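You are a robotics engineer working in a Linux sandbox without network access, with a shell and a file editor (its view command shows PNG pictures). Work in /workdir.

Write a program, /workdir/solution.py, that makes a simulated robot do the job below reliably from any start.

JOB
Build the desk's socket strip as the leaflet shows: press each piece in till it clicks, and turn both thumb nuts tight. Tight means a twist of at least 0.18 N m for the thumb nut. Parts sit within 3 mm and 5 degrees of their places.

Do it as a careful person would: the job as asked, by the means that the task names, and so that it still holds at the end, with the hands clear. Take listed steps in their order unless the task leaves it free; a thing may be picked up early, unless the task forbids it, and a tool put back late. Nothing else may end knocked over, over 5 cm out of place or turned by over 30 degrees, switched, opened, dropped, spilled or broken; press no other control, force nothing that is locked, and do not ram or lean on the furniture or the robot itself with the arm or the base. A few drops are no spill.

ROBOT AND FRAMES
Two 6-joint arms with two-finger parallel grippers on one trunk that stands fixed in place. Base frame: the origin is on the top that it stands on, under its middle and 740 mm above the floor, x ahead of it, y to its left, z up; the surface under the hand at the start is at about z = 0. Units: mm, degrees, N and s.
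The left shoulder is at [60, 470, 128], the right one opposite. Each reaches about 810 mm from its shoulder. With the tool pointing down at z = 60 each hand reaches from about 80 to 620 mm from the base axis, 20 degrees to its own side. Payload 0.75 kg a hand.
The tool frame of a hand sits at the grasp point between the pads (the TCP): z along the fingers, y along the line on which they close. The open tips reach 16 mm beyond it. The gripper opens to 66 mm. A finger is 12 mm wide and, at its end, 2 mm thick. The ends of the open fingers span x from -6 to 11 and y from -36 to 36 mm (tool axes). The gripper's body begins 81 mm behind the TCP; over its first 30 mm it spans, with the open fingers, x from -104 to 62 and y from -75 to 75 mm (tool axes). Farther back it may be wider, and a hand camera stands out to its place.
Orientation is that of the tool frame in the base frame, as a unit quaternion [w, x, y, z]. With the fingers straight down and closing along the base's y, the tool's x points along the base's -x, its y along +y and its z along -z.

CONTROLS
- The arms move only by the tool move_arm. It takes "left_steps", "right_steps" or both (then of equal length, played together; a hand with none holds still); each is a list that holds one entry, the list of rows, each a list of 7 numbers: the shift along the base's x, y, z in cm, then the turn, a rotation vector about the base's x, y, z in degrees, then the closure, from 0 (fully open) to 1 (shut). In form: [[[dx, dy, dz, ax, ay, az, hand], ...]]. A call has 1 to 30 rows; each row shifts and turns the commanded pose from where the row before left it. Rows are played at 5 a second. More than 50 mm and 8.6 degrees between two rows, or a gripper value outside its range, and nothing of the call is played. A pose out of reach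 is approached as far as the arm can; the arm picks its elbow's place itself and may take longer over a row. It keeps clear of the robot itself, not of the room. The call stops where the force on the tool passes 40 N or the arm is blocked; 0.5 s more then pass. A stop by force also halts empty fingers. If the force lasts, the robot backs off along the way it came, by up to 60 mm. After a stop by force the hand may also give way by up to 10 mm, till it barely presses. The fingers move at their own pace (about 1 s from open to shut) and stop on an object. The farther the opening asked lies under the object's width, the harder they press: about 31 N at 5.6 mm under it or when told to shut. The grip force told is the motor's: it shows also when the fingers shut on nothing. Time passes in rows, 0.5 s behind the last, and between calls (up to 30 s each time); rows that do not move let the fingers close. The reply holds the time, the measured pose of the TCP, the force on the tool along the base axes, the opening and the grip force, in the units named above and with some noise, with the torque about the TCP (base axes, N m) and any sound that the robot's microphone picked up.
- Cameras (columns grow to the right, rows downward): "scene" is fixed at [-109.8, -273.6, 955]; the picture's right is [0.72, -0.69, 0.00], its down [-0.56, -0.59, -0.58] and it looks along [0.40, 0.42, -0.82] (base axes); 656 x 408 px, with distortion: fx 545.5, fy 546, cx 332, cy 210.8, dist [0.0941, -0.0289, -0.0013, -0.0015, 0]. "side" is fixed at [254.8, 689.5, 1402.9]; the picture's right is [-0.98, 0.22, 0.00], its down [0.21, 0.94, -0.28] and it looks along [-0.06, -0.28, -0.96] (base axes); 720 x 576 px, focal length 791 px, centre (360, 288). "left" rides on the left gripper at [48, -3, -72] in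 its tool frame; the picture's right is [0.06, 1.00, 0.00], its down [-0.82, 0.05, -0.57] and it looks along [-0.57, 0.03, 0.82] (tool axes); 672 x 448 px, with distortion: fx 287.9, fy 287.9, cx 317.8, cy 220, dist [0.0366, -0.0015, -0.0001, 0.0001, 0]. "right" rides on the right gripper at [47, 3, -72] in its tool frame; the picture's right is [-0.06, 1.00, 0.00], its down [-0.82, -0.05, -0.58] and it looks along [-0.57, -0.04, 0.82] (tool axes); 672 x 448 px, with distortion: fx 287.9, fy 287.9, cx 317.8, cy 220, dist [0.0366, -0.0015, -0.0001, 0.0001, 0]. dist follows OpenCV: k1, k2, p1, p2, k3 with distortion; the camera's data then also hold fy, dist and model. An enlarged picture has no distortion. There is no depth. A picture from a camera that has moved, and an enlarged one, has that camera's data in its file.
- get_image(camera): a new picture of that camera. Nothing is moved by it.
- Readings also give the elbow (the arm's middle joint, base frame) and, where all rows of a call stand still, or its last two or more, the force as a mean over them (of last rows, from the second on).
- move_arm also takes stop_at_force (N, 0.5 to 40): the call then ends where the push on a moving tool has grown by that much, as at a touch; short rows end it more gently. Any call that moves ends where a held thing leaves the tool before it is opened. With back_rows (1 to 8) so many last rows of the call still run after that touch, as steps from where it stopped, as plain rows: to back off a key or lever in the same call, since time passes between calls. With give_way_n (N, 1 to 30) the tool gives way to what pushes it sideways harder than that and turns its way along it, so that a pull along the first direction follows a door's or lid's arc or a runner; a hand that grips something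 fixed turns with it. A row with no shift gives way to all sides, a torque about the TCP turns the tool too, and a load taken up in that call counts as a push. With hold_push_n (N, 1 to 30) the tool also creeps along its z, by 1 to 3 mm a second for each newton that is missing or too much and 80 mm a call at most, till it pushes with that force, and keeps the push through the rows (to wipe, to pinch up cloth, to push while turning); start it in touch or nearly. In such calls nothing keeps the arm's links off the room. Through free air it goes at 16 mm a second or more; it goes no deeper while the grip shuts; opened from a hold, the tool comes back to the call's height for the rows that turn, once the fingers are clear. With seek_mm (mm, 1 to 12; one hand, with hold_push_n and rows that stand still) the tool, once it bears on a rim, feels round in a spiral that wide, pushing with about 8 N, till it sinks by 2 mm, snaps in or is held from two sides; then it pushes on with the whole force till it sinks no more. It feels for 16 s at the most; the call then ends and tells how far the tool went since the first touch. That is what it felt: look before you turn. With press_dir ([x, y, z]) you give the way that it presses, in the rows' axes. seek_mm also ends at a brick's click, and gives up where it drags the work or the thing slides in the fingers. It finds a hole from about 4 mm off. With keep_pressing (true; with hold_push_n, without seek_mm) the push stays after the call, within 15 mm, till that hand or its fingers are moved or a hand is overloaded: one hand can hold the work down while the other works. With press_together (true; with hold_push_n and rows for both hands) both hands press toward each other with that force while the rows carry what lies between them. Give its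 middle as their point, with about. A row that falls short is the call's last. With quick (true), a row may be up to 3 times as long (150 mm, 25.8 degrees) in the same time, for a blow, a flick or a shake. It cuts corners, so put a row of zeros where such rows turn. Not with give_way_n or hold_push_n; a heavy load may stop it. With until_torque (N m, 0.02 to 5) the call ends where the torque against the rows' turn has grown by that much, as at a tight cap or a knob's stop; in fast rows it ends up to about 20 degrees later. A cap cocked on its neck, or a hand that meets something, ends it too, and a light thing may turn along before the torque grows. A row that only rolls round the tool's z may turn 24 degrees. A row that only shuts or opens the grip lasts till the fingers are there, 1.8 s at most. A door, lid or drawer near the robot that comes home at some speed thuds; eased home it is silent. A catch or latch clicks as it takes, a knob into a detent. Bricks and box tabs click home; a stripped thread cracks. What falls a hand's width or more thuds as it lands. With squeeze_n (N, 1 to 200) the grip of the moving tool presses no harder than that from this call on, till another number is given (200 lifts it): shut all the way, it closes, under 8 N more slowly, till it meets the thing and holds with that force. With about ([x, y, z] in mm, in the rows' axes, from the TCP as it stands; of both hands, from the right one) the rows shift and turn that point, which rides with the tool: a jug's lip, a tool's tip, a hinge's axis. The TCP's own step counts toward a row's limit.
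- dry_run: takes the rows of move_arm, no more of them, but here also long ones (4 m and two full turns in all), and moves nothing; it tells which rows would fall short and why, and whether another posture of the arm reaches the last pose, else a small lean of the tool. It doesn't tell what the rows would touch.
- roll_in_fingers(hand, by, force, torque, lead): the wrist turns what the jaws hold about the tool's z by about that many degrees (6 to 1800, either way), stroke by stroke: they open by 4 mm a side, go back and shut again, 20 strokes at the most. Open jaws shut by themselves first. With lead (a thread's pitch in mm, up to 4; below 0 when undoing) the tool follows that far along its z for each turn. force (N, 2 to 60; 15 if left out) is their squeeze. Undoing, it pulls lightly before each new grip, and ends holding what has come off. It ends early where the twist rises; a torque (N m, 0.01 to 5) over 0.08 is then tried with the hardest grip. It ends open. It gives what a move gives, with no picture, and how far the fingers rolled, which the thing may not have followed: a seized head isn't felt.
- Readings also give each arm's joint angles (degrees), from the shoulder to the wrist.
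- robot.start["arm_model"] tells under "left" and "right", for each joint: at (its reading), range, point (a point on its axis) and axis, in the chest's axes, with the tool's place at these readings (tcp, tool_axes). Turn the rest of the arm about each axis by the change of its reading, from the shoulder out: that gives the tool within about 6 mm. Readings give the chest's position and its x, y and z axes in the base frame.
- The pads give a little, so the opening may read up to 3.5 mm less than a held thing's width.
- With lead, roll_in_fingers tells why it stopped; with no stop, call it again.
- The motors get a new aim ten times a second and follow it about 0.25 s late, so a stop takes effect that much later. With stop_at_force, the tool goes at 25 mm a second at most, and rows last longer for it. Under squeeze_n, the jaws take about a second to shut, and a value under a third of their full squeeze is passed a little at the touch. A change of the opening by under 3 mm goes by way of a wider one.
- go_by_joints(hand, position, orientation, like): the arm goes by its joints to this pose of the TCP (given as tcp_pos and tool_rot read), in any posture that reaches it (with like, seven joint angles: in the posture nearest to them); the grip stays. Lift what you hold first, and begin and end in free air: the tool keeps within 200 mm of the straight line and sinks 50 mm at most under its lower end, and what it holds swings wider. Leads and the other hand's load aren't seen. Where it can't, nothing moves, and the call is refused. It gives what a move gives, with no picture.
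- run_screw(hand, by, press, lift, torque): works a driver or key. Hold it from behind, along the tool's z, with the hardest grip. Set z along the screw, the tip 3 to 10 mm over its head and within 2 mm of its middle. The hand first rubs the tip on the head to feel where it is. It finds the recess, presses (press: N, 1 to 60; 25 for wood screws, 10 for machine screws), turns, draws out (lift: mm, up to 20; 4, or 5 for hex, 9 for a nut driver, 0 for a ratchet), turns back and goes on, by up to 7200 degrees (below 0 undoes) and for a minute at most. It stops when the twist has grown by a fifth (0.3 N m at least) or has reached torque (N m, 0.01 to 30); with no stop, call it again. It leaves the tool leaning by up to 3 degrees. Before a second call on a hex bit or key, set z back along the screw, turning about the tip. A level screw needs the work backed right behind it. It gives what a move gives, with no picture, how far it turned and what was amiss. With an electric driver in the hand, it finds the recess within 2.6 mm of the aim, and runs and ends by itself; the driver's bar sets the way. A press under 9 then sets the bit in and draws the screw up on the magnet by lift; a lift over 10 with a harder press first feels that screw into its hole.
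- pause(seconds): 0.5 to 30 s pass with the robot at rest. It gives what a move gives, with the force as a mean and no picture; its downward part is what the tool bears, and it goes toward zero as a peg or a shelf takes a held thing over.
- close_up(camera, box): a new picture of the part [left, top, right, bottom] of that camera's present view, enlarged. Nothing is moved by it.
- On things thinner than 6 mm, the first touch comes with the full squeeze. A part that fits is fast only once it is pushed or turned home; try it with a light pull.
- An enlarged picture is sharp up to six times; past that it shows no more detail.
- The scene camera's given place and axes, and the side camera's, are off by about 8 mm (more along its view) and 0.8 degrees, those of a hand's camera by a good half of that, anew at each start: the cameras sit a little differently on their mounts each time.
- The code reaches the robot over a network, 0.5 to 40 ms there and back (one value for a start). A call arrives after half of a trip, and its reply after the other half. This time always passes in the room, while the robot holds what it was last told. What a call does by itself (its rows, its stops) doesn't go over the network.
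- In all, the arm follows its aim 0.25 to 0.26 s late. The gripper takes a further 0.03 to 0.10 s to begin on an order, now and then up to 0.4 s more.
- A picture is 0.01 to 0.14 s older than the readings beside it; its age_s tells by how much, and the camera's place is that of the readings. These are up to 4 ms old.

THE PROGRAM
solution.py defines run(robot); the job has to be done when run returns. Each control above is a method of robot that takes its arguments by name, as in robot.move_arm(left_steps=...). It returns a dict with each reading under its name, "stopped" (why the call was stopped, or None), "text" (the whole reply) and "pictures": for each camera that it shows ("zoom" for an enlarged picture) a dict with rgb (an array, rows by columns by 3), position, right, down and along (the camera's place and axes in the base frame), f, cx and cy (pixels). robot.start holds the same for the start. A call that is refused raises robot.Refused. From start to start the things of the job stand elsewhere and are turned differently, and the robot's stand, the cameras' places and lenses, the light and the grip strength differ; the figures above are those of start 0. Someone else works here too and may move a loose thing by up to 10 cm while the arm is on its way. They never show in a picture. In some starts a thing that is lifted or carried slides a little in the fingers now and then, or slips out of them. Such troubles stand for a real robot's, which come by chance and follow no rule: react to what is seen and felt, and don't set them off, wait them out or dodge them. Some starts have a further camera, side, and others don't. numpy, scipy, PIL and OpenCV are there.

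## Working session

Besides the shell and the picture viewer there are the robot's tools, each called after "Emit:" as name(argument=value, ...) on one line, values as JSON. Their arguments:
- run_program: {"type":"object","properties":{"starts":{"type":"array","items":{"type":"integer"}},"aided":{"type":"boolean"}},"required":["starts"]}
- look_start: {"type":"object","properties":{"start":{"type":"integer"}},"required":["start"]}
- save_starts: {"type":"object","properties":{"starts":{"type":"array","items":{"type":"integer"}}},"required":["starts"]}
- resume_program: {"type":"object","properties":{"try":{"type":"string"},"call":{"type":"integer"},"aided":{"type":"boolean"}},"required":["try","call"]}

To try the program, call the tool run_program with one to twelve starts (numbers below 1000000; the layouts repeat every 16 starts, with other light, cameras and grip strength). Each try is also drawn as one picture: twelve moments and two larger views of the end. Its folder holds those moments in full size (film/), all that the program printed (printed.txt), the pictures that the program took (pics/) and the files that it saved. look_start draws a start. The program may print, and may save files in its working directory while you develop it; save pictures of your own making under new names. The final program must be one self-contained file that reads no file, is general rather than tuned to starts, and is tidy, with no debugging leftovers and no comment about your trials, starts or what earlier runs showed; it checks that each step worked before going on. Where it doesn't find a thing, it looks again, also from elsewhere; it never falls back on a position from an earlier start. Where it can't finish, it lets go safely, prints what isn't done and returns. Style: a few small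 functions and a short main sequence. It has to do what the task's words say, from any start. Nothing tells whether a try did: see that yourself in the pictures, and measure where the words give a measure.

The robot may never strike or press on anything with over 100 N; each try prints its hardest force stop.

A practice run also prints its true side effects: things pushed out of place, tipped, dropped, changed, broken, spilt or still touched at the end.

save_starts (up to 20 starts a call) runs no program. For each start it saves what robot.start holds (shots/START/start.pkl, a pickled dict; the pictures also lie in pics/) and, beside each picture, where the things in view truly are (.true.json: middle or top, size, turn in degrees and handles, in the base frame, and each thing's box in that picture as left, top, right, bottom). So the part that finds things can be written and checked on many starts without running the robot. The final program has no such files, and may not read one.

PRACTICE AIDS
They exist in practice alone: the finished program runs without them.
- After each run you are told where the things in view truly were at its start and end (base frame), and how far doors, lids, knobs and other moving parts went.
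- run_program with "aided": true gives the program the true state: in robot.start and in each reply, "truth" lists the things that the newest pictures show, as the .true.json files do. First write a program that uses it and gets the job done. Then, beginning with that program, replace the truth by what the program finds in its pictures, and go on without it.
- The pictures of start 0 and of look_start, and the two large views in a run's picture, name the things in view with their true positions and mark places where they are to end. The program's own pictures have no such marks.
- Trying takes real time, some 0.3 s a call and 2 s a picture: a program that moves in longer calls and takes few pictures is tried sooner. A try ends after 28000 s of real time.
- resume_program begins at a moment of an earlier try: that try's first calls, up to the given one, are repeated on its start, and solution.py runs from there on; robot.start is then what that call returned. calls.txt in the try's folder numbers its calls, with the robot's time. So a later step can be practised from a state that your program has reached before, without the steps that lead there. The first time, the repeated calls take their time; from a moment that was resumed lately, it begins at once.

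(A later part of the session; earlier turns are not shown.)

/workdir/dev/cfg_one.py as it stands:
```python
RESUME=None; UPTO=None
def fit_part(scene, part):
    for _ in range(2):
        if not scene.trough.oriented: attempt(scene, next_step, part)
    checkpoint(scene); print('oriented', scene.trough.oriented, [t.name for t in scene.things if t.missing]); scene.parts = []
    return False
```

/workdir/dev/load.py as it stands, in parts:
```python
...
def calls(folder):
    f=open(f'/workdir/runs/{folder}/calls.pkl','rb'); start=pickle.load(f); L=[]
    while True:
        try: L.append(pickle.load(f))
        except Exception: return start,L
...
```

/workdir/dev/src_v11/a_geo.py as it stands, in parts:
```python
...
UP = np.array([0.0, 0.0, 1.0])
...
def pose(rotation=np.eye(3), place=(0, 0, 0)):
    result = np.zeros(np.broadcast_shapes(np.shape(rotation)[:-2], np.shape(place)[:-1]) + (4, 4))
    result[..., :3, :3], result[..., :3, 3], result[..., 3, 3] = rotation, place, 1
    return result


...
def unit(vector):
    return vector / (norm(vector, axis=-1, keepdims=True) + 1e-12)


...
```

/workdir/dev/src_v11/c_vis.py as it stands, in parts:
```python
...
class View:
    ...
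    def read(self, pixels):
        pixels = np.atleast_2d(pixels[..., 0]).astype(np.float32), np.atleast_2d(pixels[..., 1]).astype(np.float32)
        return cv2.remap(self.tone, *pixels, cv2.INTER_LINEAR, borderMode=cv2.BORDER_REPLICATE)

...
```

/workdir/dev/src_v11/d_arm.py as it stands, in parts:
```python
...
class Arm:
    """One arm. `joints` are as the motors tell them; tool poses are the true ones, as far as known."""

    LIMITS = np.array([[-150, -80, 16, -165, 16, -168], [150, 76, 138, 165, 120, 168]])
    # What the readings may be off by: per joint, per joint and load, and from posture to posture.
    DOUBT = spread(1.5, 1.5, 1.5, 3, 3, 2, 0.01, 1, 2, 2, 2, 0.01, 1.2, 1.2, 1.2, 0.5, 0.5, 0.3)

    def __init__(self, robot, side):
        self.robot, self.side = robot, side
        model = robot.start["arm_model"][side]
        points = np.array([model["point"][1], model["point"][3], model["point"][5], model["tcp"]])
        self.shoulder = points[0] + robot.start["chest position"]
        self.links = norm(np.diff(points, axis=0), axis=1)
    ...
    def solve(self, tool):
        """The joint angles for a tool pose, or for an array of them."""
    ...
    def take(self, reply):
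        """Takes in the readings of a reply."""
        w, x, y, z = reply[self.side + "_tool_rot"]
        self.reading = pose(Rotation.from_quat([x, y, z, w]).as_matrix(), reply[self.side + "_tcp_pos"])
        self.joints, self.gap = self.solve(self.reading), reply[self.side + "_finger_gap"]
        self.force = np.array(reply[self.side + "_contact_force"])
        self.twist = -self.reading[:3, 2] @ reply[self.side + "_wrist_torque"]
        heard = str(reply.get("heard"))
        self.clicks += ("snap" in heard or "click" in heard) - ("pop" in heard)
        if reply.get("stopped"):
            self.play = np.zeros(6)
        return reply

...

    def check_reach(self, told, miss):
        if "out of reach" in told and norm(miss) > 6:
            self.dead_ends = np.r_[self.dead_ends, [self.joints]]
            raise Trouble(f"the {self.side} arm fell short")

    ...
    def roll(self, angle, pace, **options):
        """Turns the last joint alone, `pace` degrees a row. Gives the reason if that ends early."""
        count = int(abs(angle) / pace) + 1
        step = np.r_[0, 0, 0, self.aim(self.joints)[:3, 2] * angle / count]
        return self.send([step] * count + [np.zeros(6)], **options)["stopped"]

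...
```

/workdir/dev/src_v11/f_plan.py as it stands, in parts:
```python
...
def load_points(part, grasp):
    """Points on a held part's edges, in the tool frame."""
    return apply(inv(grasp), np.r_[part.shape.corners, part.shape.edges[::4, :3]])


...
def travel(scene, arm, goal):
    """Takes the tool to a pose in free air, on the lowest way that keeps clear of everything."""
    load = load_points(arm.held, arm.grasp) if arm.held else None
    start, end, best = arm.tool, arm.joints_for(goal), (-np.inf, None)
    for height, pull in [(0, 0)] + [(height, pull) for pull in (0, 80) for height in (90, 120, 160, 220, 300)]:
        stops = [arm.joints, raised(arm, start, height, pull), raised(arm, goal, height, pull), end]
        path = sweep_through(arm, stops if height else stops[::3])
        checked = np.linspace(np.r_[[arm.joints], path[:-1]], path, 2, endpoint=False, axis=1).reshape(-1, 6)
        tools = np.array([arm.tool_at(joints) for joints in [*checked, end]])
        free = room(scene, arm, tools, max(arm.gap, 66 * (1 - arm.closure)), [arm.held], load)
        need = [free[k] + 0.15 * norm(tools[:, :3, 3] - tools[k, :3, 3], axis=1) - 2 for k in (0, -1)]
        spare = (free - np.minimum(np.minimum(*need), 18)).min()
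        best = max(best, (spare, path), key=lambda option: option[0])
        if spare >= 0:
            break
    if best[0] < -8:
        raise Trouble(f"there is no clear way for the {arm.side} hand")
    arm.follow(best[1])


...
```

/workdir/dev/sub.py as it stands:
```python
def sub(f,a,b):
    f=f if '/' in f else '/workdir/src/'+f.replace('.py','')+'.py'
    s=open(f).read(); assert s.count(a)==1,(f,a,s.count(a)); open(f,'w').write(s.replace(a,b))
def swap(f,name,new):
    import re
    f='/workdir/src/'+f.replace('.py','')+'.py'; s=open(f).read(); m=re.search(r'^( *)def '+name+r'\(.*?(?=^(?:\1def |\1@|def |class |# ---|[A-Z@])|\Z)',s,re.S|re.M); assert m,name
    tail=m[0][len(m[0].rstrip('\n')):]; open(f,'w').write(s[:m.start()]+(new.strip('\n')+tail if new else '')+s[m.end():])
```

```bash
cd /workdir && python3 - <<'EOF'
import pickle, numpy as np
np.set_printoptions(suppress=True, precision=2, linewidth=200)
f=open('runs/049_start238/calls.pkl','rb'); pickle.load(f); n=0
while True:
    try: name,kw,r=pickle.load(f)
    except EOFError: break
    n+=1
    if name=='move_arm' and 'right_steps' in kw:
        print(n,name); print(np.array(kw['right_steps'][0]))
        print('\n'.join(l for l in r['text'].split('\n') if not l.startswith('left') and 'chest' not in l))
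EOF
```

```text
4 move_arm
[[-0.04 -0.19  0.97  0.88 -0.66  0.38  0.  ]
 [-0.05 -0.01  0.09 -0.02 -0.14  1.13  0.  ]
 [-0.02 -0.06  0.14 -0.03 -0.23  1.79  0.  ]
 [ 0.01 -0.1   0.2  -0.06 -0.32  2.45  0.  ]
 [ 0.01 -0.13  0.25 -0.09 -0.4   3.12  0.  ]
 [ 0.01 -0.16  0.29 -0.13 -0.49  3.76  0.  ]
 [ 0.01 -0.2   0.34 -0.18 -0.57  4.37  0.  ]
 [ 0.   -0.23  0.38 -0.25 -0.65  4.95  0.  ]
 [ 0.   -0.26  0.41 -0.33 -0.72  5.49  0.  ]
 [-0.   -0.3   0.44 -0.42 -0.79  5.99  0.  ]
 [-0.01 -0.33  0.47 -0.52 -0.85  6.43  0.  ]
 [-0.01 -0.37  0.49 -0.63 -0.91  6.83  0.  ]
 [-0.02 -0.4   0.5  -0.76 -0.96  7.16  0.  ]
 [-0.02 -0.43  0.51 -0.88 -1.    7.44  0.  ]
 [-0.03 -0.46  0.51 -1.02 -1.03  7.66  0.  ]
 [-0.03 -0.49  0.5  -1.15 -1.05  7.81  0.  ]
 [-0.04 -0.52  0.49 -1.27 -1.07  7.9   0.  ]
 [-0.04 -0.53  0.48 -1.4  -1.07  7.93  0.  ]
 [-0.05 -0.55  0.46 -1.51 -1.07  7.89  0.  ]
 [-0.05 -0.56  0.44 -1.6  -1.06  7.78  0.  ]
 [-0.05 -0.56  0.41 -1.68 -1.04  7.61  0.  ]
 [-0.06 -0.56  0.38 -1.73 -1.    7.38  0.  ]
 [-0.06 -0.55  0.36 -1.76 -0.97  7.09  0.  ]
 [-0.06 -0.53  0.32 -1.77 -0.92  6.74  0.  ]
 [-0.06 -0.51  0.29 -1.75 -0.87  6.34  0.  ]
 [-0.05 -0.48  0.26 -1.69 -0.8   5.89  0.  ]
 [-0.05 -0.45  0.23 -1.61 -0.74  5.39  0.  ]
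 [-0.05 -0.41  0.2  -1.5  -0.66  4.86  0.  ]
 [-0.04 -0.37  0.17 -1.36 -0.59  4.28  0.  ]
 [-0.04 -0.32  0.14 -1.2  -0.5   3.68  0.  ]]
t: 8.8
right_tcp_pos: [306.9, -54.9, 333.9]
right_tool_rot: [-0.01, 0.983, -0.091, 0.156]
right_contact_force: [0.6, 2.5, -1.2]
right_wrist_torque: [0.04, -0.03, 0.02]
right_finger_gap: 66.0
right_finger_force: 0.1
right_joint angles: [66.1, 42.4, 0.0, 1.9, -21.0, 126.7, -117.3]
right_elbow: [159.1, -247.0, 311.1]
right joints allow a turn about the tool's z of: [280.0, -60.0]
5 move_arm
[[-0.03 -0.27  0.11 -1.02 -0.42  3.05  0.  ]
 [-0.02 -0.21  0.09 -0.81 -0.33  2.39  0.  ]
 [-0.02 -0.15  0.06 -0.59 -0.24  1.72  0.  ]
 [-0.01 -0.09  0.04 -0.36 -0.14  1.04  0.  ]
 [-0.   -0.03  0.01 -0.12 -0.05  0.35  0.  ]
 [ 0.    0.    0.    0.    0.    0.    0.  ]]
t: 10.6
right_tcp_pos: [309.2, -60.0, 340.8]
right_tool_rot: [0.009, 0.985, 0.003, 0.171]
right_contact_force: [0.8, 1.6, -1.0]
right_wrist_torque: [0.08, -0.01, 0.04]
right_finger_gap: 66.0
right_finger_force: 0.2
right_joint angles: [66.2, 41.8, 0.0, 1.8, -23.2, 126.7, -129.6]
right_elbow: [158.9, -246.8, 311.9]
right joints allow a turn about the tool's z of: [290.0, -50.0]
7 move_arm
[[-0.7   0.1   0.03  0.32  0.65  0.14  0.  ]
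 [-1.73 -0.    0.15  0.32  1.06  0.2   0.  ]
 [-2.61 -0.25  0.09  0.37  1.65  0.21  0.  ]
 [-3.08 -0.66 -0.11  0.25  2.01  0.1   0.  ]
 [-3.02 -1.05 -0.34  0.04  2.06 -0.05  0.  ]
 [-2.49 -1.18 -0.46 -0.14  1.76 -0.17  0.  ]
 [-1.61 -0.93 -0.4  -0.19  1.18 -0.18  0.  ]
 [-0.55 -0.35 -0.16 -0.08  0.41 -0.08  0.  ]
 [ 0.    0.    0.    0.    0.    0.    0.  ]]
t: 13.5
right_tcp_pos: [256.9, -37.3, 350.1]
right_tool_rot: [-0.025, 0.987, 0.01, 0.161]
right_contact_force: [-0.3, -2.8, -2.2]
right_wrist_torque: [-0.07, 0.04, -0.06]
right_finger_gap: 66.0
right_finger_force: 0.0
right_joint angles: [72.4, 40.1, 0.0, 2.8, -20.8, 126.5, -122.9]
right_elbow: [131.1, -240.2, 319.8]
right joints allow a turn about the tool's z of: [0.0, 0.0]
stops so far: 1
stopped in row 9 (right hand): the arm was blocked; the commanded pose is now the measured one
8 move_arm
[[0. 0. 0. 0. 0. 0. 0.]
 [0. 0. 0. 0. 0. 0. 0.]]
t: 14.4
right_tcp_pos: [257.5, -36.5, 349.2]
right_tool_rot: [-0.024, 0.987, 0.01, 0.16]
right_contact_force: [-0.7, -2.0, -3.6]
right_mean force: [-0.99, -2.47, -3.74]
right_wrist_torque: [-0.09, 0.05, -0.04]
right_finger_gap: 66.0
right_finger_force: 0.1
right_joint angles: [72.4, 40.0, 0.0, 3.1, -20.8, 126.3, -122.8]
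right_elbow: [131.1, -240.2, 319.8]
right joints allow a turn about the tool's z of: [0.0, 0.0]
stops so far: 1
9 move_arm
[[ 0.5  -0.64  0.64  1.11  0.28 -0.34  0.  ]
 [ 1.41 -0.94 -0.11  0.65  1.24 -0.88  0.  ]
 [ 1.72 -1.47 -0.29  1.1   1.84 -1.43  0.  ]
 [ 1.46 -1.64 -0.44  1.36  1.98 -1.71  0.  ]
 [ 0.9  -1.29 -0.41  1.15  1.51 -1.44  0.  ]
 [ 0.3  -0.49 -0.17  0.46  0.56 -0.57  0.  ]
 [ 0.    0.    0.    0.    0.    0.    0.  ]]
t: 15.2
right_tcp_pos: [257.5, -36.5, 349.2]
right_tool_rot: [-0.024, 0.987, 0.01, 0.16]
right_contact_force: [-1.1, -3.0, -3.7]
right_wrist_torque: [-0.1, 0.01, -0.05]
right_finger_gap: 66.0
right_finger_force: 0.1
right_joint angles: [72.4, 40.0, 0.0, 3.1, -20.8, 126.3, -122.8]
right_elbow: [131.1, -240.2, 319.8]
right hand out of reach, approached as far as the arm can: row 1 (row 1: joint 3, 5 at its end (1 is at the shoulder); short by 10.0 mm and 1.0 degrees)
right joints allow a turn about the tool's z of: [0.0, 0.0]
stops so far: 1
10 move_arm
[[0. 0. 0. 0. 0. 0. 0.]
 [0. 0. 0. 0. 0. 0. 0.]]
t: 16.1
right_tcp_pos: [257.5, -36.5, 349.2]
right_tool_rot: [-0.024, 0.987, 0.01, 0.16]
right_contact_force: [-1.3, -1.9, -3.3]
right_mean force: [-0.45, -2.29, -2.83]
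right_wrist_torque: [-0.09, 0.02, 0.01]
right_finger_gap: 66.0
right_finger_force: 0.0
right_joint angles: [72.4, 40.0, 0.0, 3.2, -20.8, 126.3, -122.8]
right_elbow: [130.6, -243.5, 318.1]
right joints allow a turn about the tool's z of: [0.0, 0.0]
stops so far: 1
11 move_arm
[[-0.27 -0.12  0.06 -0.02 -0.02  0.24  0.  ]
 [-0.26 -0.57  0.03 -0.04 -0.01 -0.    0.  ]
 [-0.32 -0.7  -0.14 -0.02  0.05 -0.01  0.  ]
 [-0.15 -0.33 -0.11 -0.    0.04 -0.01  0.  ]
 [ 0.26 -0.15 -0.    0.06  0.05 -0.58  0.  ]
 [ 0.26 -0.22 -0.01  0.19  0.15 -1.02  0.  ]
 [ 0.42 -0.36 -0.02  0.31  0.24 -1.69  0.  ]
 [ 0.57 -0.51 -0.03  0.43  0.33 -2.35  0.  ]
 [ 0.71 -0.66 -0.05  0.55  0.41 -2.99  0.  ]
 [ 0.82 -0.82 -0.06  0.66  0.48 -3.61  0.  ]
 [ 0.92 -0.98 -0.08  0.77  0.54 -4.21  0.  ]
 [ 0.98 -1.14 -0.11  0.87  0.59 -4.78  0.  ]
 [ 1.02 -1.31 -0.13  0.96  0.62 -5.32  0.  ]
 [ 1.03 -1.46 -0.17  1.04  0.65 -5.82  0.  ]
 [ 1.   -1.61 -0.2   1.11  0.66 -6.28  0.  ]
 [ 0.95 -1.74 -0.24  1.17  0.66 -6.69  0.  ]
 [ 0.87 -1.86 -0.27  1.21  0.65 -7.05  0.  ]
 [ 0.76 -1.96 -0.31  1.24  0.63 -7.37  0.  ]
 [ 0.63 -2.03 -0.35  1.25  0.6  -7.62  0.  ]
 [ 0.49 -2.07 -0.39  1.25  0.58 -7.82  0.  ]
 [ 0.34 -2.09 -0.43  1.24  0.55 -7.95  0.  ]
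 [ 0.18 -2.07 -0.47  1.21  0.52 -8.02  0.  ]
 [ 0.03 -2.03 -0.5   1.17  0.49 -8.03  0.  ]
 [-0.11 -1.96 -0.52  1.13  0.46 -7.97  0.  ]
 [-0.24 -1.86 -0.54  1.07  0.43 -7.84  0.  ]
 [-0.35 -1.75 -0.55  1.01  0.41 -7.65  0.  ]
 [-0.44 -1.62 -0.56  0.95  0.39 -7.39  0.  ]
 [-0.51 -1.47 -0.55  0.88  0.37 -7.07  0.  ]
 [-0.56 -1.33 -0.54  0.81  0.35 -6.68  0.  ]
 [-0.58 -1.17 -0.52  0.74  0.33 -6.24  0.  ]]
t: 16.9
right_tcp_pos: [257.5, -36.6, 349.2]
right_tool_rot: [-0.024, 0.987, 0.01, 0.16]
right_contact_force: [-0.2, -1.7, -2.6]
right_wrist_torque: [-0.04, 0.03, -0.04]
right_finger_gap: 66.0
right_finger_force: 0.1
right_joint angles: [72.4, 40.0, 0.0, 3.2, -20.7, 126.3, -122.8]
right_elbow: [130.6, -243.5, 318.1]
right hand out of reach, approached as far as the arm can: row 1 (row 1: joint 3, 5 at its end (1 is at the shoulder); short by 3.0 mm and 0.0 degrees)
right joints allow a turn about the tool's z of: [0.0, 0.0]
stops so far: 1
12 move_arm
[[-0.58 -1.03 -0.49  0.67  0.3  -5.74  0.  ]
 [-0.56 -0.88 -0.46  0.59  0.28 -5.19  0.  ]
 [-0.52 -0.74 -0.41  0.52  0.25 -4.6   0.  ]
 [-0.46 -0.61 -0.36  0.44  0.22 -3.96  0.  ]
 [-0.4  -0.49 -0.31  0.36  0.18 -3.29  0.  ]
 [-0.32 -0.37 -0.24  0.28  0.15 -2.59  0.  ]
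 [-0.23 -0.26 -0.18  0.2   0.11 -1.87  0.  ]
 [-0.14 -0.15 -0.11  0.12  0.07 -1.13  0.  ]
 [-0.05 -0.05 -0.04  0.04  0.02 -0.38  0.  ]
 [ 0.    0.    0.    0.    0.    0.    0.  ]]
t: 17.6
right_tcp_pos: [257.5, -36.6, 349.2]
right_tool_rot: [-0.024, 0.987, 0.01, 0.16]
right_contact_force: [0.1, -1.2, -2.8]
right_wrist_torque: [-0.09, 0.01, -0.03]
right_finger_gap: 66.0
right_finger_force: 0.1
right_joint angles: [72.4, 40.0, 0.0, 3.2, -20.7, 126.3, -122.8]
right_elbow: [130.6, -243.5, 318.1]
right hand out of reach, approached as far as the arm can: row 1 (row 1: joint 3, 5 at its end (1 is at the shoulder); short by 13.0 mm and 6.0 degrees)
right joints allow a turn about the tool's z of: [0.0, 0.0]
stops so far: 1
13 move_arm
[[0. 0. 0. 0. 0. 0. 0.]
 [0. 0. 0. 0. 0. 0. 0.]]
t: 18.6
right_tcp_pos: [257.5, -36.6, 349.3]
right_tool_rot: [-0.024, 0.987, 0.01, 0.16]
right_contact_force: [-0.2, -1.9, -2.8]
right_mean force: [-0.46, -1.31, -2.98]
right_wrist_torque: [-0.07, 0.01, 0.0]
right_finger_gap: 66.0
right_finger_force: 0.0
right_joint angles: [72.4, 40.0, 0.0, 3.2, -20.7, 126.2, -122.8]
right_elbow: [130.6, -243.5, 318.1]
right joints allow a turn about the tool's z of: [0.0, 0.0]
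stops so far: 1
```

```bash
cd /workdir && cat dev/sub.py && python3 - <<'EOF'
import sys; sys.path.insert(0,'dev')
import re
def rep(f,a,b):
    s=open(f).read(); assert s.count(a)==1,(f,a,s.count(a)); open(f,'w').write(s.replace(a,b))
rep('src/d_arm.py','''    # What the readings may be off by:''','''    STRAIGHT = 11.3  # what the elbow's own angle reads when the arm is stretched out
    # What the readings may be off by:''')
rep('src/d_arm.py','''        self.force = np.array(reply[self.side + "_contact_force"])
''','''        self.force, self.angles = (np.array(reply[self.side + name]) for name in ("_contact_force", "_joint angles"))
''')
rep('src/d_arm.py','''    def check_reach(self, told, miss):''','''    def bend_elbow(self):
        """Bends the elbow if it is straight. Left to itself, it might fold the wrong way and jam at its end."""
        if self.angles[3] < self.STRAIGHT + 3:
            place = self.reading[:3, 3] + 18 * unit((self.shoulder - self.reading[:3, 3]) * [1, 1, 0]) + 10 * UP
            orientation = np.roll(Rotation.from_matrix(self.reading[:3, :3]).as_quat(), 1)
            self.take(self.robot.go_by_joints(hand=self.side, position=place.tolist(), orientation=orientation.tolist(),
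                                              like=(self.angles + [0, -15, 0, 30, 0, -15, 0]).tolist()))

    def check_reach(self, told, miss):''')
rep('src/f_plan.py','''    load = load_points(arm.held, arm.grasp) if arm.held else None
    start, end''','''    arm.bend_elbow()
    load = load_points(arm.held, arm.grasp) if arm.held else None
    start, end''')
EOF
dev/build.sh dev/dbg.py dev/cfg_one.py; awk 'length>120' src/*.py; grep -l "fell short" runs/0[3-4]*/printed.txt
```

```text
def sub(f,a,b):
    f=f if '/' in f else '/workdir/src/'+f.replace('.py','')+'.py'
    s=open(f).read(); assert s.count(a)==1,(f,a,s.count(a)); open(f,'w').write(s.replace(a,b))
def swap(f,name,new):
    import re
    f='/workdir/src/'+f.replace('.py','')+'.py'; s=open(f).read(); m=re.search(r'^( *)def '+name+r'\(.*?(?=^(?:\1def |\1@|def |class |# ---|[A-Z@])|\Z)',s,re.S|re.M); assert m,name
    tail=m[0][len(m[0].rstrip('\n')):]; open(f,'w').write(s[:m.start()]+(new.strip('\n')+tail if new else '')+s[m.end():])
1899 solution.py
runs/033_start64/printed.txt
runs/035_start93/printed.txt
runs/036_start0/printed.txt
runs/044_start176/printed.txt
runs/047_start238/printed.txt
runs/049_start238/printed.txt
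```

Emit:
save_starts(starts=[900,901,902,903,904,905,906,907,908,909,910,911,912,913,914,915,926,942,958,974])

```text
shots/900: start.pkl, pics/000_scene.true.json, pics/000_right.true.json, pics/000_left.true.json, pics/000_side.true.json
start 901: the simulator could not run this start; take another
shots/902: start.pkl, pics/000_scene.true.json, pics/000_right.true.json, pics/000_left.true.json, pics/000_side.true.json
shots/903: start.pkl, pics/000_scene.true.json, pics/000_right.true.json, pics/000_left.true.json, pics/000_side.true.json
shots/904: start.pkl, pics/000_scene.true.json, pics/000_right.true.json, pics/000_left.true.json, pics/000_side.true.json
shots/905: start.pkl, pics/000_scene.true.json, pics/000_right.true.json, pics/000_left.true.json, pics/000_side.true.json
shots/906: start.pkl, pics/000_scene.true.json, pics/000_right.true.json, pics/000_left.true.json, pics/000_side.true.json
shots/907: start.pkl, pics/000_scene.true.json, pics/000_right.true.json, pics/000_left.true.json, pics/000_side.true.json
shots/908: start.pkl, pics/000_scene.true.json, pics/000_right.true.json, pics/000_left.true.json, pics/000_side.true.json
start 909: the simulator could not run this start; take another
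shots/910: start.pkl, pics/000_scene.true.json, pics/000_right.true.json, pics/000_left.true.json, pics/000_side.true.json
shots/911: start.pkl, pics/000_scene.true.json, pics/000_right.true.json, pics/000_left.true.json, pics/000_side.true.json
shots/912: start.pkl, pics/000_scene.true.json, pics/000_right.true.json, pics/000_left.true.json, pics/000_side.true.json
start 913: the simulator could not run this start; take another
shots/914: start.pkl, pics/000_scene.true.json, pics/000_right.true.json, pics/000_left.true.json, pics/000_side.true.json
shots/915: start.pkl, pics/000_scene.true.json, pics/000_right.true.json, pics/000_left.true.json, pics/000_side.true.json
shots/926: start.pkl, pics/000_scene.true.json, pics/000_right.true.json, pics/000_left.true.json, pics/000_side.true.json
shots/942: start.pkl, pics/000_scene.true.json, pics/000_right.true.json, pics/000_left.true.json, pics/000_side.true.json
shots/958: start.pkl, pics/000_scene.true.json, pics/000_right.true.json, pics/000_left.true.json, pics/000_side.true.json
shots/974: start.pkl, pics/000_scene.true.json, pics/000_right.true.json, pics/000_left.true.json, pics/000_side.true.json
```

```bash
cd /workdir && python3 - <<'EOF'
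import pickle,glob,numpy as np
for f in sorted(glob.glob('shots/*/start.pkl'))+sorted(glob.glob('runs/0[34]*/calls.pkl')):
    try: s=pickle.load(open(f,'rb'))
    except Exception as e: continue
    if s.get('t',1)>0: continue
    out=[]
    for side in('left','right'):
        m=s['arm_model'][side]; p=np.array([m['point'][k] for k in(1,3,5)]); u,v=np.diff(p,axis=0)
        a=np.degrees(np.arctan2(np.cross(u,v)@m['axis'][3],u@v)); out+= [round(m['at'][3]-a,1)]
    if s['right_joint angles'][3]<22 or s['left_joint angles'][3]<40 or s['right_joint angles'][5]>122: print(f,out,s['right_joint angles'],s['right_tcp_pos'],s['left_joint angles'][3])
EOF
```

```text
shots/0/start.pkl [np.float64(11.2), np.float64(11.2)] [64.3, 48.7, 0.0, 15.2, 0.1, 117.0, 64.3] [289.8, 8.6, 213.7] 88.3
shots/238/start.pkl [np.float64(11.2), np.float64(11.2)] [64.4, 51.0, 0.0, 10.0, 0.0, 119.3, 64.3] [290.0, 9.6, 216.2] 80.8
shots/7/start.pkl [np.float64(11.2), np.float64(11.2)] [64.2, 45.1, 0.0, 21.5, 0.1, 113.7, 64.1] [290.0, 6.3, 216.7] 83.2
shots/942/start.pkl [np.float64(11.2), np.float64(11.2)] [64.3, 48.8, 0.0, 14.8, 0.0, 117.3, 64.2] [290.1, 8.3, 214.5] 81.5
runs/040_start112/calls.pkl [np.float64(11.2), np.float64(11.2)] [64.2, 45.9, 0.0, 20.8, 0.1, 114.3, 64.1] [290.0, 6.6, 213.5] 87.3
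runs/046_start190/calls.pkl [np.float64(11.2), np.float64(11.2)] [62.9, 41.1, 0.0, 20.7, 0.0, 119.1, 62.8] [289.5, -22.0, 257.0] 88.1
runs/049_start238/calls.pkl [np.float64(11.2), np.float64(11.2)] [64.4, 51.0, 0.0, 10.0, 0.0, 119.3, 64.3] [290.0, 9.6, 216.2] 80.8
```

Emit:
run_program(starts=[238], aided=true)

```text
start 238: the program ran to its end; ended at 37 s after 19 calls; force stops 0; side effects: none; picture: runs/051_start238/film.png
truly, at the start (base frame, mm): socket trough middle [330.0, 134.0, 26.0], turned 92.0 degrees; face frame middle [405.0, 170.0, 8.0], turned -90.0 degrees; black switch module middle [486.0, 361.0, 19.0], turned 69.0 degrees; grey fuse module middle [147.0, 270.0, 17.0], turned 95.0 degrees; white socket module middle [591.0, 433.0, 17.0], turned 5.0 degrees; red socket module middle [264.0, 392.0, 17.0], turned -22.0 degrees; green charging module middle [194.0, 138.0, 17.0], turned -42.0 degrees; blue network module middle [345.0, 413.0, 17.0], turned -42.0 degrees; thumb nut middle [184.0, -156.0, 8.0], turned 125.0 degrees; yellow network insert middle [357.0, -148.0, 15.0], turned -172.0 degrees; thumb nut middle [543.0, -110.0, 8.0], turned 150.0 degrees; yellow network insert middle [433.0, -167.0, 15.0], turned -60.0 degrees; white charger middle [164.0, 29.0, 12.0], turned -125.0 degrees; black charger middle [527.0, -238.0, 12.0], turned -60.0 degrees; orange fuse carrier middle [639.0, -83.0, 15.0], turned -139.0 degrees; red spray head middle [251.0, -290.0, 37.0], turned -90.0 degrees
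truly, at the end (base frame, mm): socket trough middle [330.0, 134.0, 26.0], turned 92.0 degrees; face frame middle [405.0, 170.0, 8.0], turned -90.0 degrees; black switch module middle [486.0, 361.0, 19.0], turned 69.0 degrees; grey fuse module middle [147.0, 270.0, 17.0], turned 95.0 degrees; white socket module middle [591.0, 433.0, 17.0], turned 5.0 degrees; red socket module middle [264.0, 392.0, 17.0], turned -22.0 degrees; green charging module middle [194.0, 138.0, 17.0], turned -42.0 degrees; blue network module middle [345.0, 413.0, 17.0], turned -42.0 degrees; thumb nut middle [184.0, -156.0, 8.0], turned 125.0 degrees; yellow network insert middle [357.0, -148.0, 15.0], turned -172.0 degrees; thumb nut middle [543.0, -110.0, 8.0], turned 150.0 degrees; yellow network insert middle [433.0, -167.0, 15.0], turned -60.0 degrees; white charger middle [164.0, 29.0, 12.0], turned -125.0 degrees; black charger middle [527.0, -238.0, 12.0], turned -60.0 degrees; orange fuse carrier middle [639.0, -83.0, 15.0], turned -139.0 degrees; red label bottle middle [330.0, -378.0, 67.0], turned -90.0 degrees
Trouble: the right arm was stopped: stopped in row 9 (right hand): the arm was blocked; the commanded pose is now the measured one.
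Trouble: the right arm was stopped: stopped in row 9 (right hand): the arm was blocked; the commanded pose is now the measured one.
oriented False ['block', 'trough', 'black switch module', 'grey fuse module', 'white socket module', 'red socket module', 'green charging module', 'blue network module', 'face frame', 'thumb nut', 'thumb nut', 'yellow network insert', 'yellow network insert', 'orange fuse carrier', 'white charger', 'black charger']
Not fitted: .
```

```bash
cd /workdir && python3 - <<'EOF'
import pickle, numpy as np
np.set_printoptions(suppress=True, precision=2, linewidth=200)
f=open('runs/051_start238/calls.pkl','rb'); pickle.load(f); n=0
while True:
    try: name,kw,r=pickle.load(f)
    except EOFError: break
    n+=1
    if name=='go_by_joints' or name=='move_arm' and 'right_steps' in kw:
        print(n,name, kw if name!='move_arm' else np.array(kw['right_steps'][0]).sum(0))
        print('   ',' | '.join(l for l in r['text'].split('\n') if not l.startswith('left') and not any(k in l for k in('chest','force','torque','gap','elbow'))))
EOF
```

```text
4 go_by_joints {'hand': 'right', 'position': [282.2166746061052, -6.630213979265671, 226.2], 'orientation': [-0.0009999950000374998, 0.0, 0.9999950000374996, -0.002999985000112499], 'like': [64.4, 36.0, 0.0, 40.0, 0.0, 104.3, 64.3]}
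    t: 3.5 | right_tcp_pos: [284.2, -3.1, 220.8] | right_tool_rot: [-0.011, 0.0, 1.0, -0.023] | right_joint angles: [64.4, 54.4, 0.0, 2.0, 0.0, 126.6, 64.3]
5 move_arm [ -0.33  -9.87  10.67 -23.53 -20.57 168.17   0.  ]
    t: 10.1 | right_tcp_pos: [309.7, -54.2, 329.0] | right_tool_rot: [-0.001, 0.984, -0.081, 0.158] | right_joint angles: [66.0, 43.1, 0.0, 1.9, -21.6, 126.7, -119.0] | right joints allow a turn about the tool's z of: [280.0, -60.0]
6 move_arm [-0.04 -0.64  0.36 -2.77 -1.21  8.53  0.  ]
    t: 11.8 | right_tcp_pos: [310.7, -57.9, 335.3] | right_tool_rot: [0.012, 0.986, -0.008, 0.168] | right_joint angles: [66.2, 42.5, 0.0, 1.8, -23.1, 126.7, -128.3] | right joints allow a turn about the tool's z of: [290.0, -50.0]
8 go_by_joints {'hand': 'right', 'position': [301.34427140176786, -73.27759221712618, 345.3], 'orientation': [0.011996233773799735, 0.9856905417472116, -0.007997489182533157, 0.1679472728331963], 'like': [66.2, 27.5, 0.0, 31.8, -23.1, 111.7, -128.3]}
    t: 13.1 | right_tcp_pos: [311.0, -58.5, 336.0] | right_tool_rot: [0.015, 0.985, 0.0, 0.172] | right_joint angles: [66.3, 42.5, 0.0, 1.7, -23.7, 126.7, -129.5]
9 move_arm [-15.99  -4.47  -0.74   1.52  10.89   0.59   0.  ]
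    t: 16.0 | right_tcp_pos: [263.0, -33.8, 338.6] | right_tool_rot: [-0.015, 0.987, 0.004, 0.16] | right_joint angles: [72.0, 42.0, 0.0, 1.8, -21.3, 126.7, -122.8] | right joints allow a turn about the tool's z of: [0.0, 0.0] | stops so far: 1 | stopped in row 9 (right hand): the arm was blocked; the commanded pose is now the measured one
10 move_arm [0. 0. 0. 0. 0. 0. 0.]
    t: 16.9 | right_tcp_pos: [263.0, -33.9, 338.7] | right_tool_rot: [-0.015, 0.987, 0.004, 0.16] | right_joint angles: [72.0, 42.0, 0.0, 1.7, -21.3, 126.7, -122.8] | right joints allow a turn about the tool's z of: [0.0, 0.0] | stops so far: 1
11 go_by_joints {'hand': 'right', 'position': [255.4040511131543, -50.21874874211948, 348.7], 'orientation': [-0.014999925000562495, 0.9869950650370122, 0.003999980000149999, 0.15999920000599996], 'like': [72.0, 27.0, 0.0, 31.7, -21.3, 111.7, -122.8]}
    t: 18.2 | right_tcp_pos: [262.2, -35.8, 335.8] | right_tool_rot: [0.0, 0.988, 0.006, 0.156] | right_joint angles: [72.1, 40.5, 0.0, 5.6, -21.4, 126.2, -122.5] | stops so far: 1
12 move_arm [ 5.82 -6.56  0.53  8.46  6.78 -5.66  0.  ]
    t: 20.1 | right_tcp_pos: [332.6, -77.3, 346.7] | right_tool_rot: [-0.054, 0.993, -0.049, 0.098] | right_joint angles: [58.1, 40.3, 0.0, 1.6, -8.5, 126.9, -122.1] | right joints allow a turn about the tool's z of: [290.0, -50.0] | stops so far: 1
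14 go_by_joints {'hand': 'right', 'position': [322.33464041321815, -92.0858849094014, 356.7], 'orientation': [-0.05397382903783671, 0.9925187450846639, -0.04897625227507405, 0.0979525045501481], 'like': [58.1, 25.299999999999997, 0.0, 31.6, -8.5, 111.9, -122.1]}
    t: 21.3 | right_tcp_pos: [333.4, -77.8, 346.8] | right_tool_rot: [-0.053, 0.992, -0.048, 0.1] | right_joint angles: [58.0, 40.3, 0.0, 1.6, -8.9, 126.9, -122.4] | stops so far: 1
15 move_arm [-18.13   1.63  -1.48  -4.84   0.59  19.82   0.  ]
    t: 24.2 | right_tcp_pos: [166.3, -2.2, 343.4] | right_tool_rot: [-0.056, 0.984, 0.125, 0.112] | right_joint angles: [81.6, 39.9, 0.0, 3.7, -13.3, 125.9, -121.6] | right joints allow a turn about the tool's z of: [0.0, 0.0] | stops so far: 2 | stopped in row 9 (right hand): the arm was blocked; the commanded pose is now the measured one
16 move_arm [0. 0. 0. 0. 0. 0. 0.]
    t: 25.1 | right_tcp_pos: [166.3, -2.1, 343.1] | right_tool_rot: [-0.055, 0.984, 0.125, 0.112] | right_joint angles: [81.6, 39.9, 0.0, 3.8, -13.3, 125.9, -121.6] | right joints allow a turn about the tool's z of: [0.0, 0.0] | stops so far: 2
17 go_by_joints {'hand': 'right', 'position': [162.31422674090086, -19.653165285128743, 353.1], 'orientation': [-0.055015131241923455, 0.984270711673685, 0.12503438918618967, 0.11203081271082595], 'like': [81.6, 24.9, 0.0, 33.8, -13.3, 110.9, -121.6]}
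    t: 26.4 | right_tcp_pos: [164.7, -9.4, 345.6] | right_tool_rot: [-0.041, 0.985, 0.125, 0.107] | right_joint angles: [81.7, 38.4, 0.0, 6.2, -13.2, 126.7, -121.6] | stops so far: 2
18 move_arm [  18.74  -28.57   -3.34   11.46   10.69 -113.98    0.  ]
    t: 33.0 | right_tcp_pos: [354.1, -302.1, 311.1] | right_tool_rot: [0.022, -0.64, 0.767, -0.046] | right_joint angles: [32.6, -4.3, 0.0, 79.2, -5.0, 101.8, -48.2] | right joints allow a turn about the tool's z of: [220.0, -120.0] | stops so far: 2
19 move_arm [ -4.42 -16.98  -6.02   6.18   4.03 -79.08   0.  ]
    t: 37.1 | right_tcp_pos: [307.8, -475.0, 255.4] | right_tool_rot: [-0.005, -0.001, 1.0, -0.004] | right_joint angles: [-0.8, -20.4, 0.0, 105.6, -0.4, 95.5, -1.0] | right joints allow a turn about the tool's z of: [170.0, -170.0] | stops so far: 2
```

```bash
cd /workdir && grep -n "def bend_elbow" -A9 src/d_arm.py && cd dev && python3 - <<'EOF'
from sub import *
swap('d_arm','bend_elbow','''
    def bend_elbow(self):
        """Bends the elbow if it is straight. Left to itself, it might fold the wrong way and jam at its end."""
        if self.elbow < self.STRAIGHT + 3:
            inward = unit((self.shoulder - self.reading[:3, 3]) * [1, 1, 0])
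            goal = pose(place=70 * inward + UP * max(160 - self.reading[2, 3], 10)) @ self.reading
            like = np.insert(self.solve(goal), 2, 0) + self.STRAIGHT * np.array([0, -1, 0, 1, 0, 0, 0])
            x, y, z, w = Rotation.from_matrix(goal[:3, :3]).as_quat().tolist()
            self.take(self.robot.go_by_joints(hand=self.side, position=goal[:3, 3].tolist(),
                                              orientation=[w, x, y, z], like=like.tolist()))
''')
sub('d_arm','''        self.force, self.angles = (np.array(reply[self.side + name]) for name in ("_contact_force", "_joint angles"))
''','''        self.force, self.elbow = np.array(reply[self.side + "_contact_force"]), reply[self.side + "_joint angles"][3]
''')
sub('d_arm','STRAIGHT = 11.3','STRAIGHT = 11.2')
EOF
cd /workdir; dev/build.sh dev/dbg.py dev/cfg_one.py; awk 'length>120' src/*.py
python3 - <<'EOF'
# how often was the elbow nearly straight in recorded runs, and at what height?
import pickle,glob
for fn in sorted(glob.glob('/workdir/runs/0[34]*/calls.pkl')):
    f=open(fn,'rb'); 
    try: pickle.load(f)
    except Exception: continue
    n=0; hits=[]
    while True:
        try: name,kw,r=pickle.load(f)
        except Exception: break
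        n+=1
        if name=='move_arm':
            s='left' if 'left_steps' in kw else 'right'
            if r[s+'_joint angles'][3]<14.2: hits.append((n,s[0],r[s+'_joint angles'][3],round(r[s+'_tcp_pos'][2])))
    if hits: print(fn.split('/')[-2],len(hits),hits[:8])
EOF
```

```text
139:    def bend_elbow(self):
140-        """Bends the elbow if it is straight. Left to itself, it might fold the wrong way and jam at its end."""
141-        if self.angles[3] < self.STRAIGHT + 3:
142-            place = self.reading[:3, 3] + 18 * unit((self.shoulder - self.reading[:3, 3]) * [1, 1, 0]) + 10 * UP
143-            orientation = np.roll(Rotation.from_matrix(self.reading[:3, :3]).as_quat(), 1)
144-            self.take(self.robot.go_by_joints(hand=self.side, position=place.tolist(), orientation=orientation.tolist(),
145-                                              like=(self.angles + [0, -15, 0, 30, 0, -15, 0]).tolist()))
146-
147-    def check_reach(self, told, miss):
148-        if "out of reach" in told and norm(miss) > 6:
1901 solution.py
049_start238 9 [(4, 'r', 1.9, 334), (5, 'r', 1.8, 341), (7, 'r', 2.8, 350), (8, 'r', 3.1, 349), (9, 'r', 3.1, 349), (10, 'r', 3.2, 349), (11, 'r', 3.2, 349), (12, 'r', 3.2, 349)]
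```

Emit:
run_program(starts=[238], aided=true)

```text
start 238: the program ran to its end; ended at 94 s after 35 calls; force stops 0; side effects: none; picture: runs/052_start238/film.png
truly, at the start (base frame, mm): socket trough middle [330.0, 134.0, 26.0], turned 92.0 degrees; face frame middle [405.0, 170.0, 8.0], turned -90.0 degrees; black switch module middle [486.0, 361.0, 19.0], turned 69.0 degrees; grey fuse module middle [147.0, 270.0, 17.0], turned 95.0 degrees; white socket module middle [591.0, 433.0, 17.0], turned 5.0 degrees; red socket module middle [264.0, 392.0, 17.0], turned -22.0 degrees; green charging module middle [194.0, 138.0, 17.0], turned -42.0 degrees; blue network module middle [345.0, 413.0, 17.0], turned -42.0 degrees; thumb nut middle [184.0, -156.0, 8.0], turned 125.0 degrees; yellow network insert middle [357.0, -148.0, 15.0], turned -172.0 degrees; thumb nut middle [543.0, -110.0, 8.0], turned 150.0 degrees; yellow network insert middle [433.0, -167.0, 15.0], turned -60.0 degrees; white charger middle [164.0, 29.0, 12.0], turned -125.0 degrees; black charger middle [527.0, -238.0, 12.0], turned -60.0 degrees; orange fuse carrier middle [639.0, -83.0, 15.0], turned -139.0 degrees; red spray head middle [251.0, -290.0, 37.0], turned -90.0 degrees
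truly, at the end (base frame, mm): socket trough middle [330.0, 134.0, 26.0], turned 92.0 degrees; face frame middle [405.0, 170.0, 8.0], turned -90.0 degrees; black switch module middle [486.0, 361.0, 19.0], turned 69.0 degrees; grey fuse module middle [147.0, 270.0, 17.0], turned 95.0 degrees; white socket module middle [591.0, 433.0, 17.0], turned 5.0 degrees; red socket module middle [264.0, 392.0, 17.0], turned -22.0 degrees; green charging module middle [194.0, 138.0, 17.0], turned -42.0 degrees; blue network module middle [345.0, 413.0, 17.0], turned -42.0 degrees; thumb nut middle [184.0, -156.0, 8.0], turned 125.0 degrees; yellow network insert middle [357.0, -148.0, 15.0], turned -172.0 degrees; thumb nut middle [543.0, -110.0, 8.0], turned 150.0 degrees; yellow network insert middle [433.0, -167.0, 15.0], turned -60.0 degrees; white charger middle [164.0, 29.0, 12.0], turned -125.0 degrees; black charger middle [527.0, -238.0, 12.0], turned -60.0 degrees; orange fuse carrier middle [639.0, -83.0, 15.0], turned -139.0 degrees; red label bottle middle [330.0, -378.0, 67.0], turned -90.0 degrees
Trouble: the right arm was stopped: stopped in row 30 (right hand): the arm was blocked; the commanded pose is now the measured one.
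oriented False []
Not fitted: .
```

```bash
cd /workdir && cat runs/052_start238/log.txt | cut -c1-200 | tail -12; python3 - <<'EOF'
import pickle, numpy as np
np.set_printoptions(suppress=True, precision=2, linewidth=200)
f=open('runs/052_start238/calls.pkl','rb'); pickle.load(f); n=0
while True:
    try: name,kw,r=pickle.load(f)
    except EOFError: break
    n+=1
    if name=='go_by_joints' or name=='move_arm' and 'right_steps' in kw:
        print(n,name, kw if name!='move_arm' else (len(kw['right_steps'][0]),np.array(kw['right_steps'][0]).sum(0)))
        print('   ',' | '.join(l for l in r['text'].split('\n') if not l.startswith('left') and not any(k in l for k in('chest','finger','torque','gap','elbow','allow'))))
EOF
```

```text
  find blue network module [341.2 420.1  16.9] yaw 138 tilt 0
  find yellow network insert [ 427.9 -171.1   15. ] yaw 115 tilt 0
  find yellow network insert [ 352.5 -152.5   15. ] yaw 5 tilt 0
  find black switch module [480.1 364.8  17. ] yaw 68 tilt 0
  find grey fuse module [141.  271.7  17. ] yaw 5 tilt 0
  find white socket module [586.1 435.4  17. ] yaw 4 tilt 0
  find black charger [ 526.2 -248.7    9.5] yaw -61 tilt 90
  find white charger [156.4  28.6   9.4] yaw -129 tilt 90
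  find thumb nut [ 178.6 -159.1    8. ] yaw 22 tilt 0
  find thumb nut [ 541.7 -112.8    8. ] yaw 15 tilt 0
  find orange fuse carrier [643.9 -85.2  15. ] yaw 1 tilt 0
END 35 93.6
4 go_by_joints {'hand': 'right', 'position': [259.7315123570757, -53.51749880825538, 226.2], 'orientation': [-0.0009999950000374998, 0.0, 0.9999950000374996, -0.002999985000112499], 'like': [64.39915319301325, 21.61031414959705, 0.0, 60.530892834545114, -0.04567163262621103, 98.21832921378079, 64.39276646123771]}
    t: 4.0 | right_tcp_pos: [283.1, -4.7, 230.7] | right_tool_rot: [-0.007, -0.001, 1.0, -0.015] | right_contact_force: [2.4, 3.6, 3.0] | right_joint angles: [64.4, 53.3, 0.0, 1.9, 0.1, 126.7, 64.3]
5 move_arm (30, array([ -0.22,  -9.7 ,   9.74, -25.03, -21.53, 167.83,   0.  ]))
    t: 11.1 | right_tcp_pos: [310.7, -62.0, 342.6] | right_tool_rot: [-0.005, 0.982, -0.077, 0.174] | right_contact_force: [1.1, 2.7, 2.3] | right_joint angles: [66.1, 41.7, 0.0, 1.8, -23.6, 126.7, -120.8] | stops so far: 1 | stopped in row 30 (right hand): the arm was blocked; the commanded pose is now the measured one
6 move_arm (2, array([0., 0., 0., 0., 0., 0., 0.]))
    t: 12.1 | right_tcp_pos: [310.7, -62.0, 342.8] | right_tool_rot: [-0.005, 0.982, -0.077, 0.174] | right_contact_force: [0.7, 1.3, 2.0] | right_mean force: [0.83, 2.53, 2.5] | right_joint angles: [66.1, 41.7, 0.0, 1.7, -23.5, 126.7, -120.8] | stops so far: 1
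7 go_by_joints {'hand': 'right', 'position': [274.05072188716946, -121.6391684533611, 352.8], 'orientation': [-0.004998615575201954, 0.9817280989696638, -0.07697867985811009, 0.173951822017028], 'like': [67.50866318932673, 9.579999349896614, 0.0, 55.4546145415833, -19.723260547624232, 106.97788346852583, -110.66211992519844]}
    t: 13.8 | right_tcp_pos: [278.2, -114.8, 338.4] | right_tool_rot: [0.014, 0.983, -0.077, 0.168] | right_contact_force: [1.2, 4.7, 3.7] | right_joint angles: [67.4, 11.9, 0.0, 55.1, -19.8, 107.3, -110.7] | stops so far: 1
8 move_arm (5, array([ 4.62,  1.86, -0.62,  8.17,  8.04,  3.98,  0.  ]))
    t: 15.4 | right_tcp_pos: [318.3, -105.1, 339.7] | right_tool_rot: [-0.065, 0.992, -0.054, 0.096] | right_contact_force: [-2.4, -3.9, -3.0] | right_joint angles: [57.3, 15.1, 0.0, 48.8, -6.0, 104.0, -118.6] | stops so far: 1
10 move_arm (9, array([-17.03,   3.6 ,   0.57,  -5.16,  -0.64,  20.15,   0.  ]))
    t: 17.8 | right_tcp_pos: [152.6, -57.9, 338.0] | right_tool_rot: [-0.034, 0.988, 0.126, 0.087] | right_contact_force: [0.5, 4.7, 4.0] | right_joint angles: [81.3, 13.5, 0.0, 51.2, -9.0, 108.6, -116.7] | stops so far: 1
12 move_arm (12, array([ 24.73,   0.27,  -2.01,  -1.82, -24.06,  -0.9 ,   0.  ]))
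    t: 20.8 | right_tcp_pos: [396.4, -63.1, 325.5] | right_tool_rot: [0.0, 0.949, 0.13, 0.286] | right_contact_force: [-0.2, -1.5, -0.7] | right_joint angles: [59.9, 23.9, 0.0, 43.7, -25.7, 90.3, -141.0] | stops so far: 1
14 move_arm (22, array([ -6.21, -10.76,   3.96,  33.71,  48.23, -83.88,   0.  ]))
    t: 25.8 | right_tcp_pos: [341.8, -166.3, 356.4] | right_tool_rot: [-0.065, 0.774, -0.626, -0.079] | right_contact_force: [3.9, 3.0, 4.0] | right_joint angles: [42.3, 14.1, 0.0, 46.4, 10.9, 113.1, -54.9] | stops so far: 1
16 move_arm (22, array([  -2.85,  -29.88,  -10.7 ,   -9.78,    9.06, -101.96,    0.  ]))
    t: 30.8 | right_tcp_pos: [310.8, -469.9, 259.9] | right_tool_rot: [0.001, 0.0, 1.0, -0.004] | right_contact_force: [2.7, 0.9, 1.9] | right_joint angles: [0.4, -20.2, 0.0, 104.6, -0.5, 95.6, 0.3] | stops so far: 1
```

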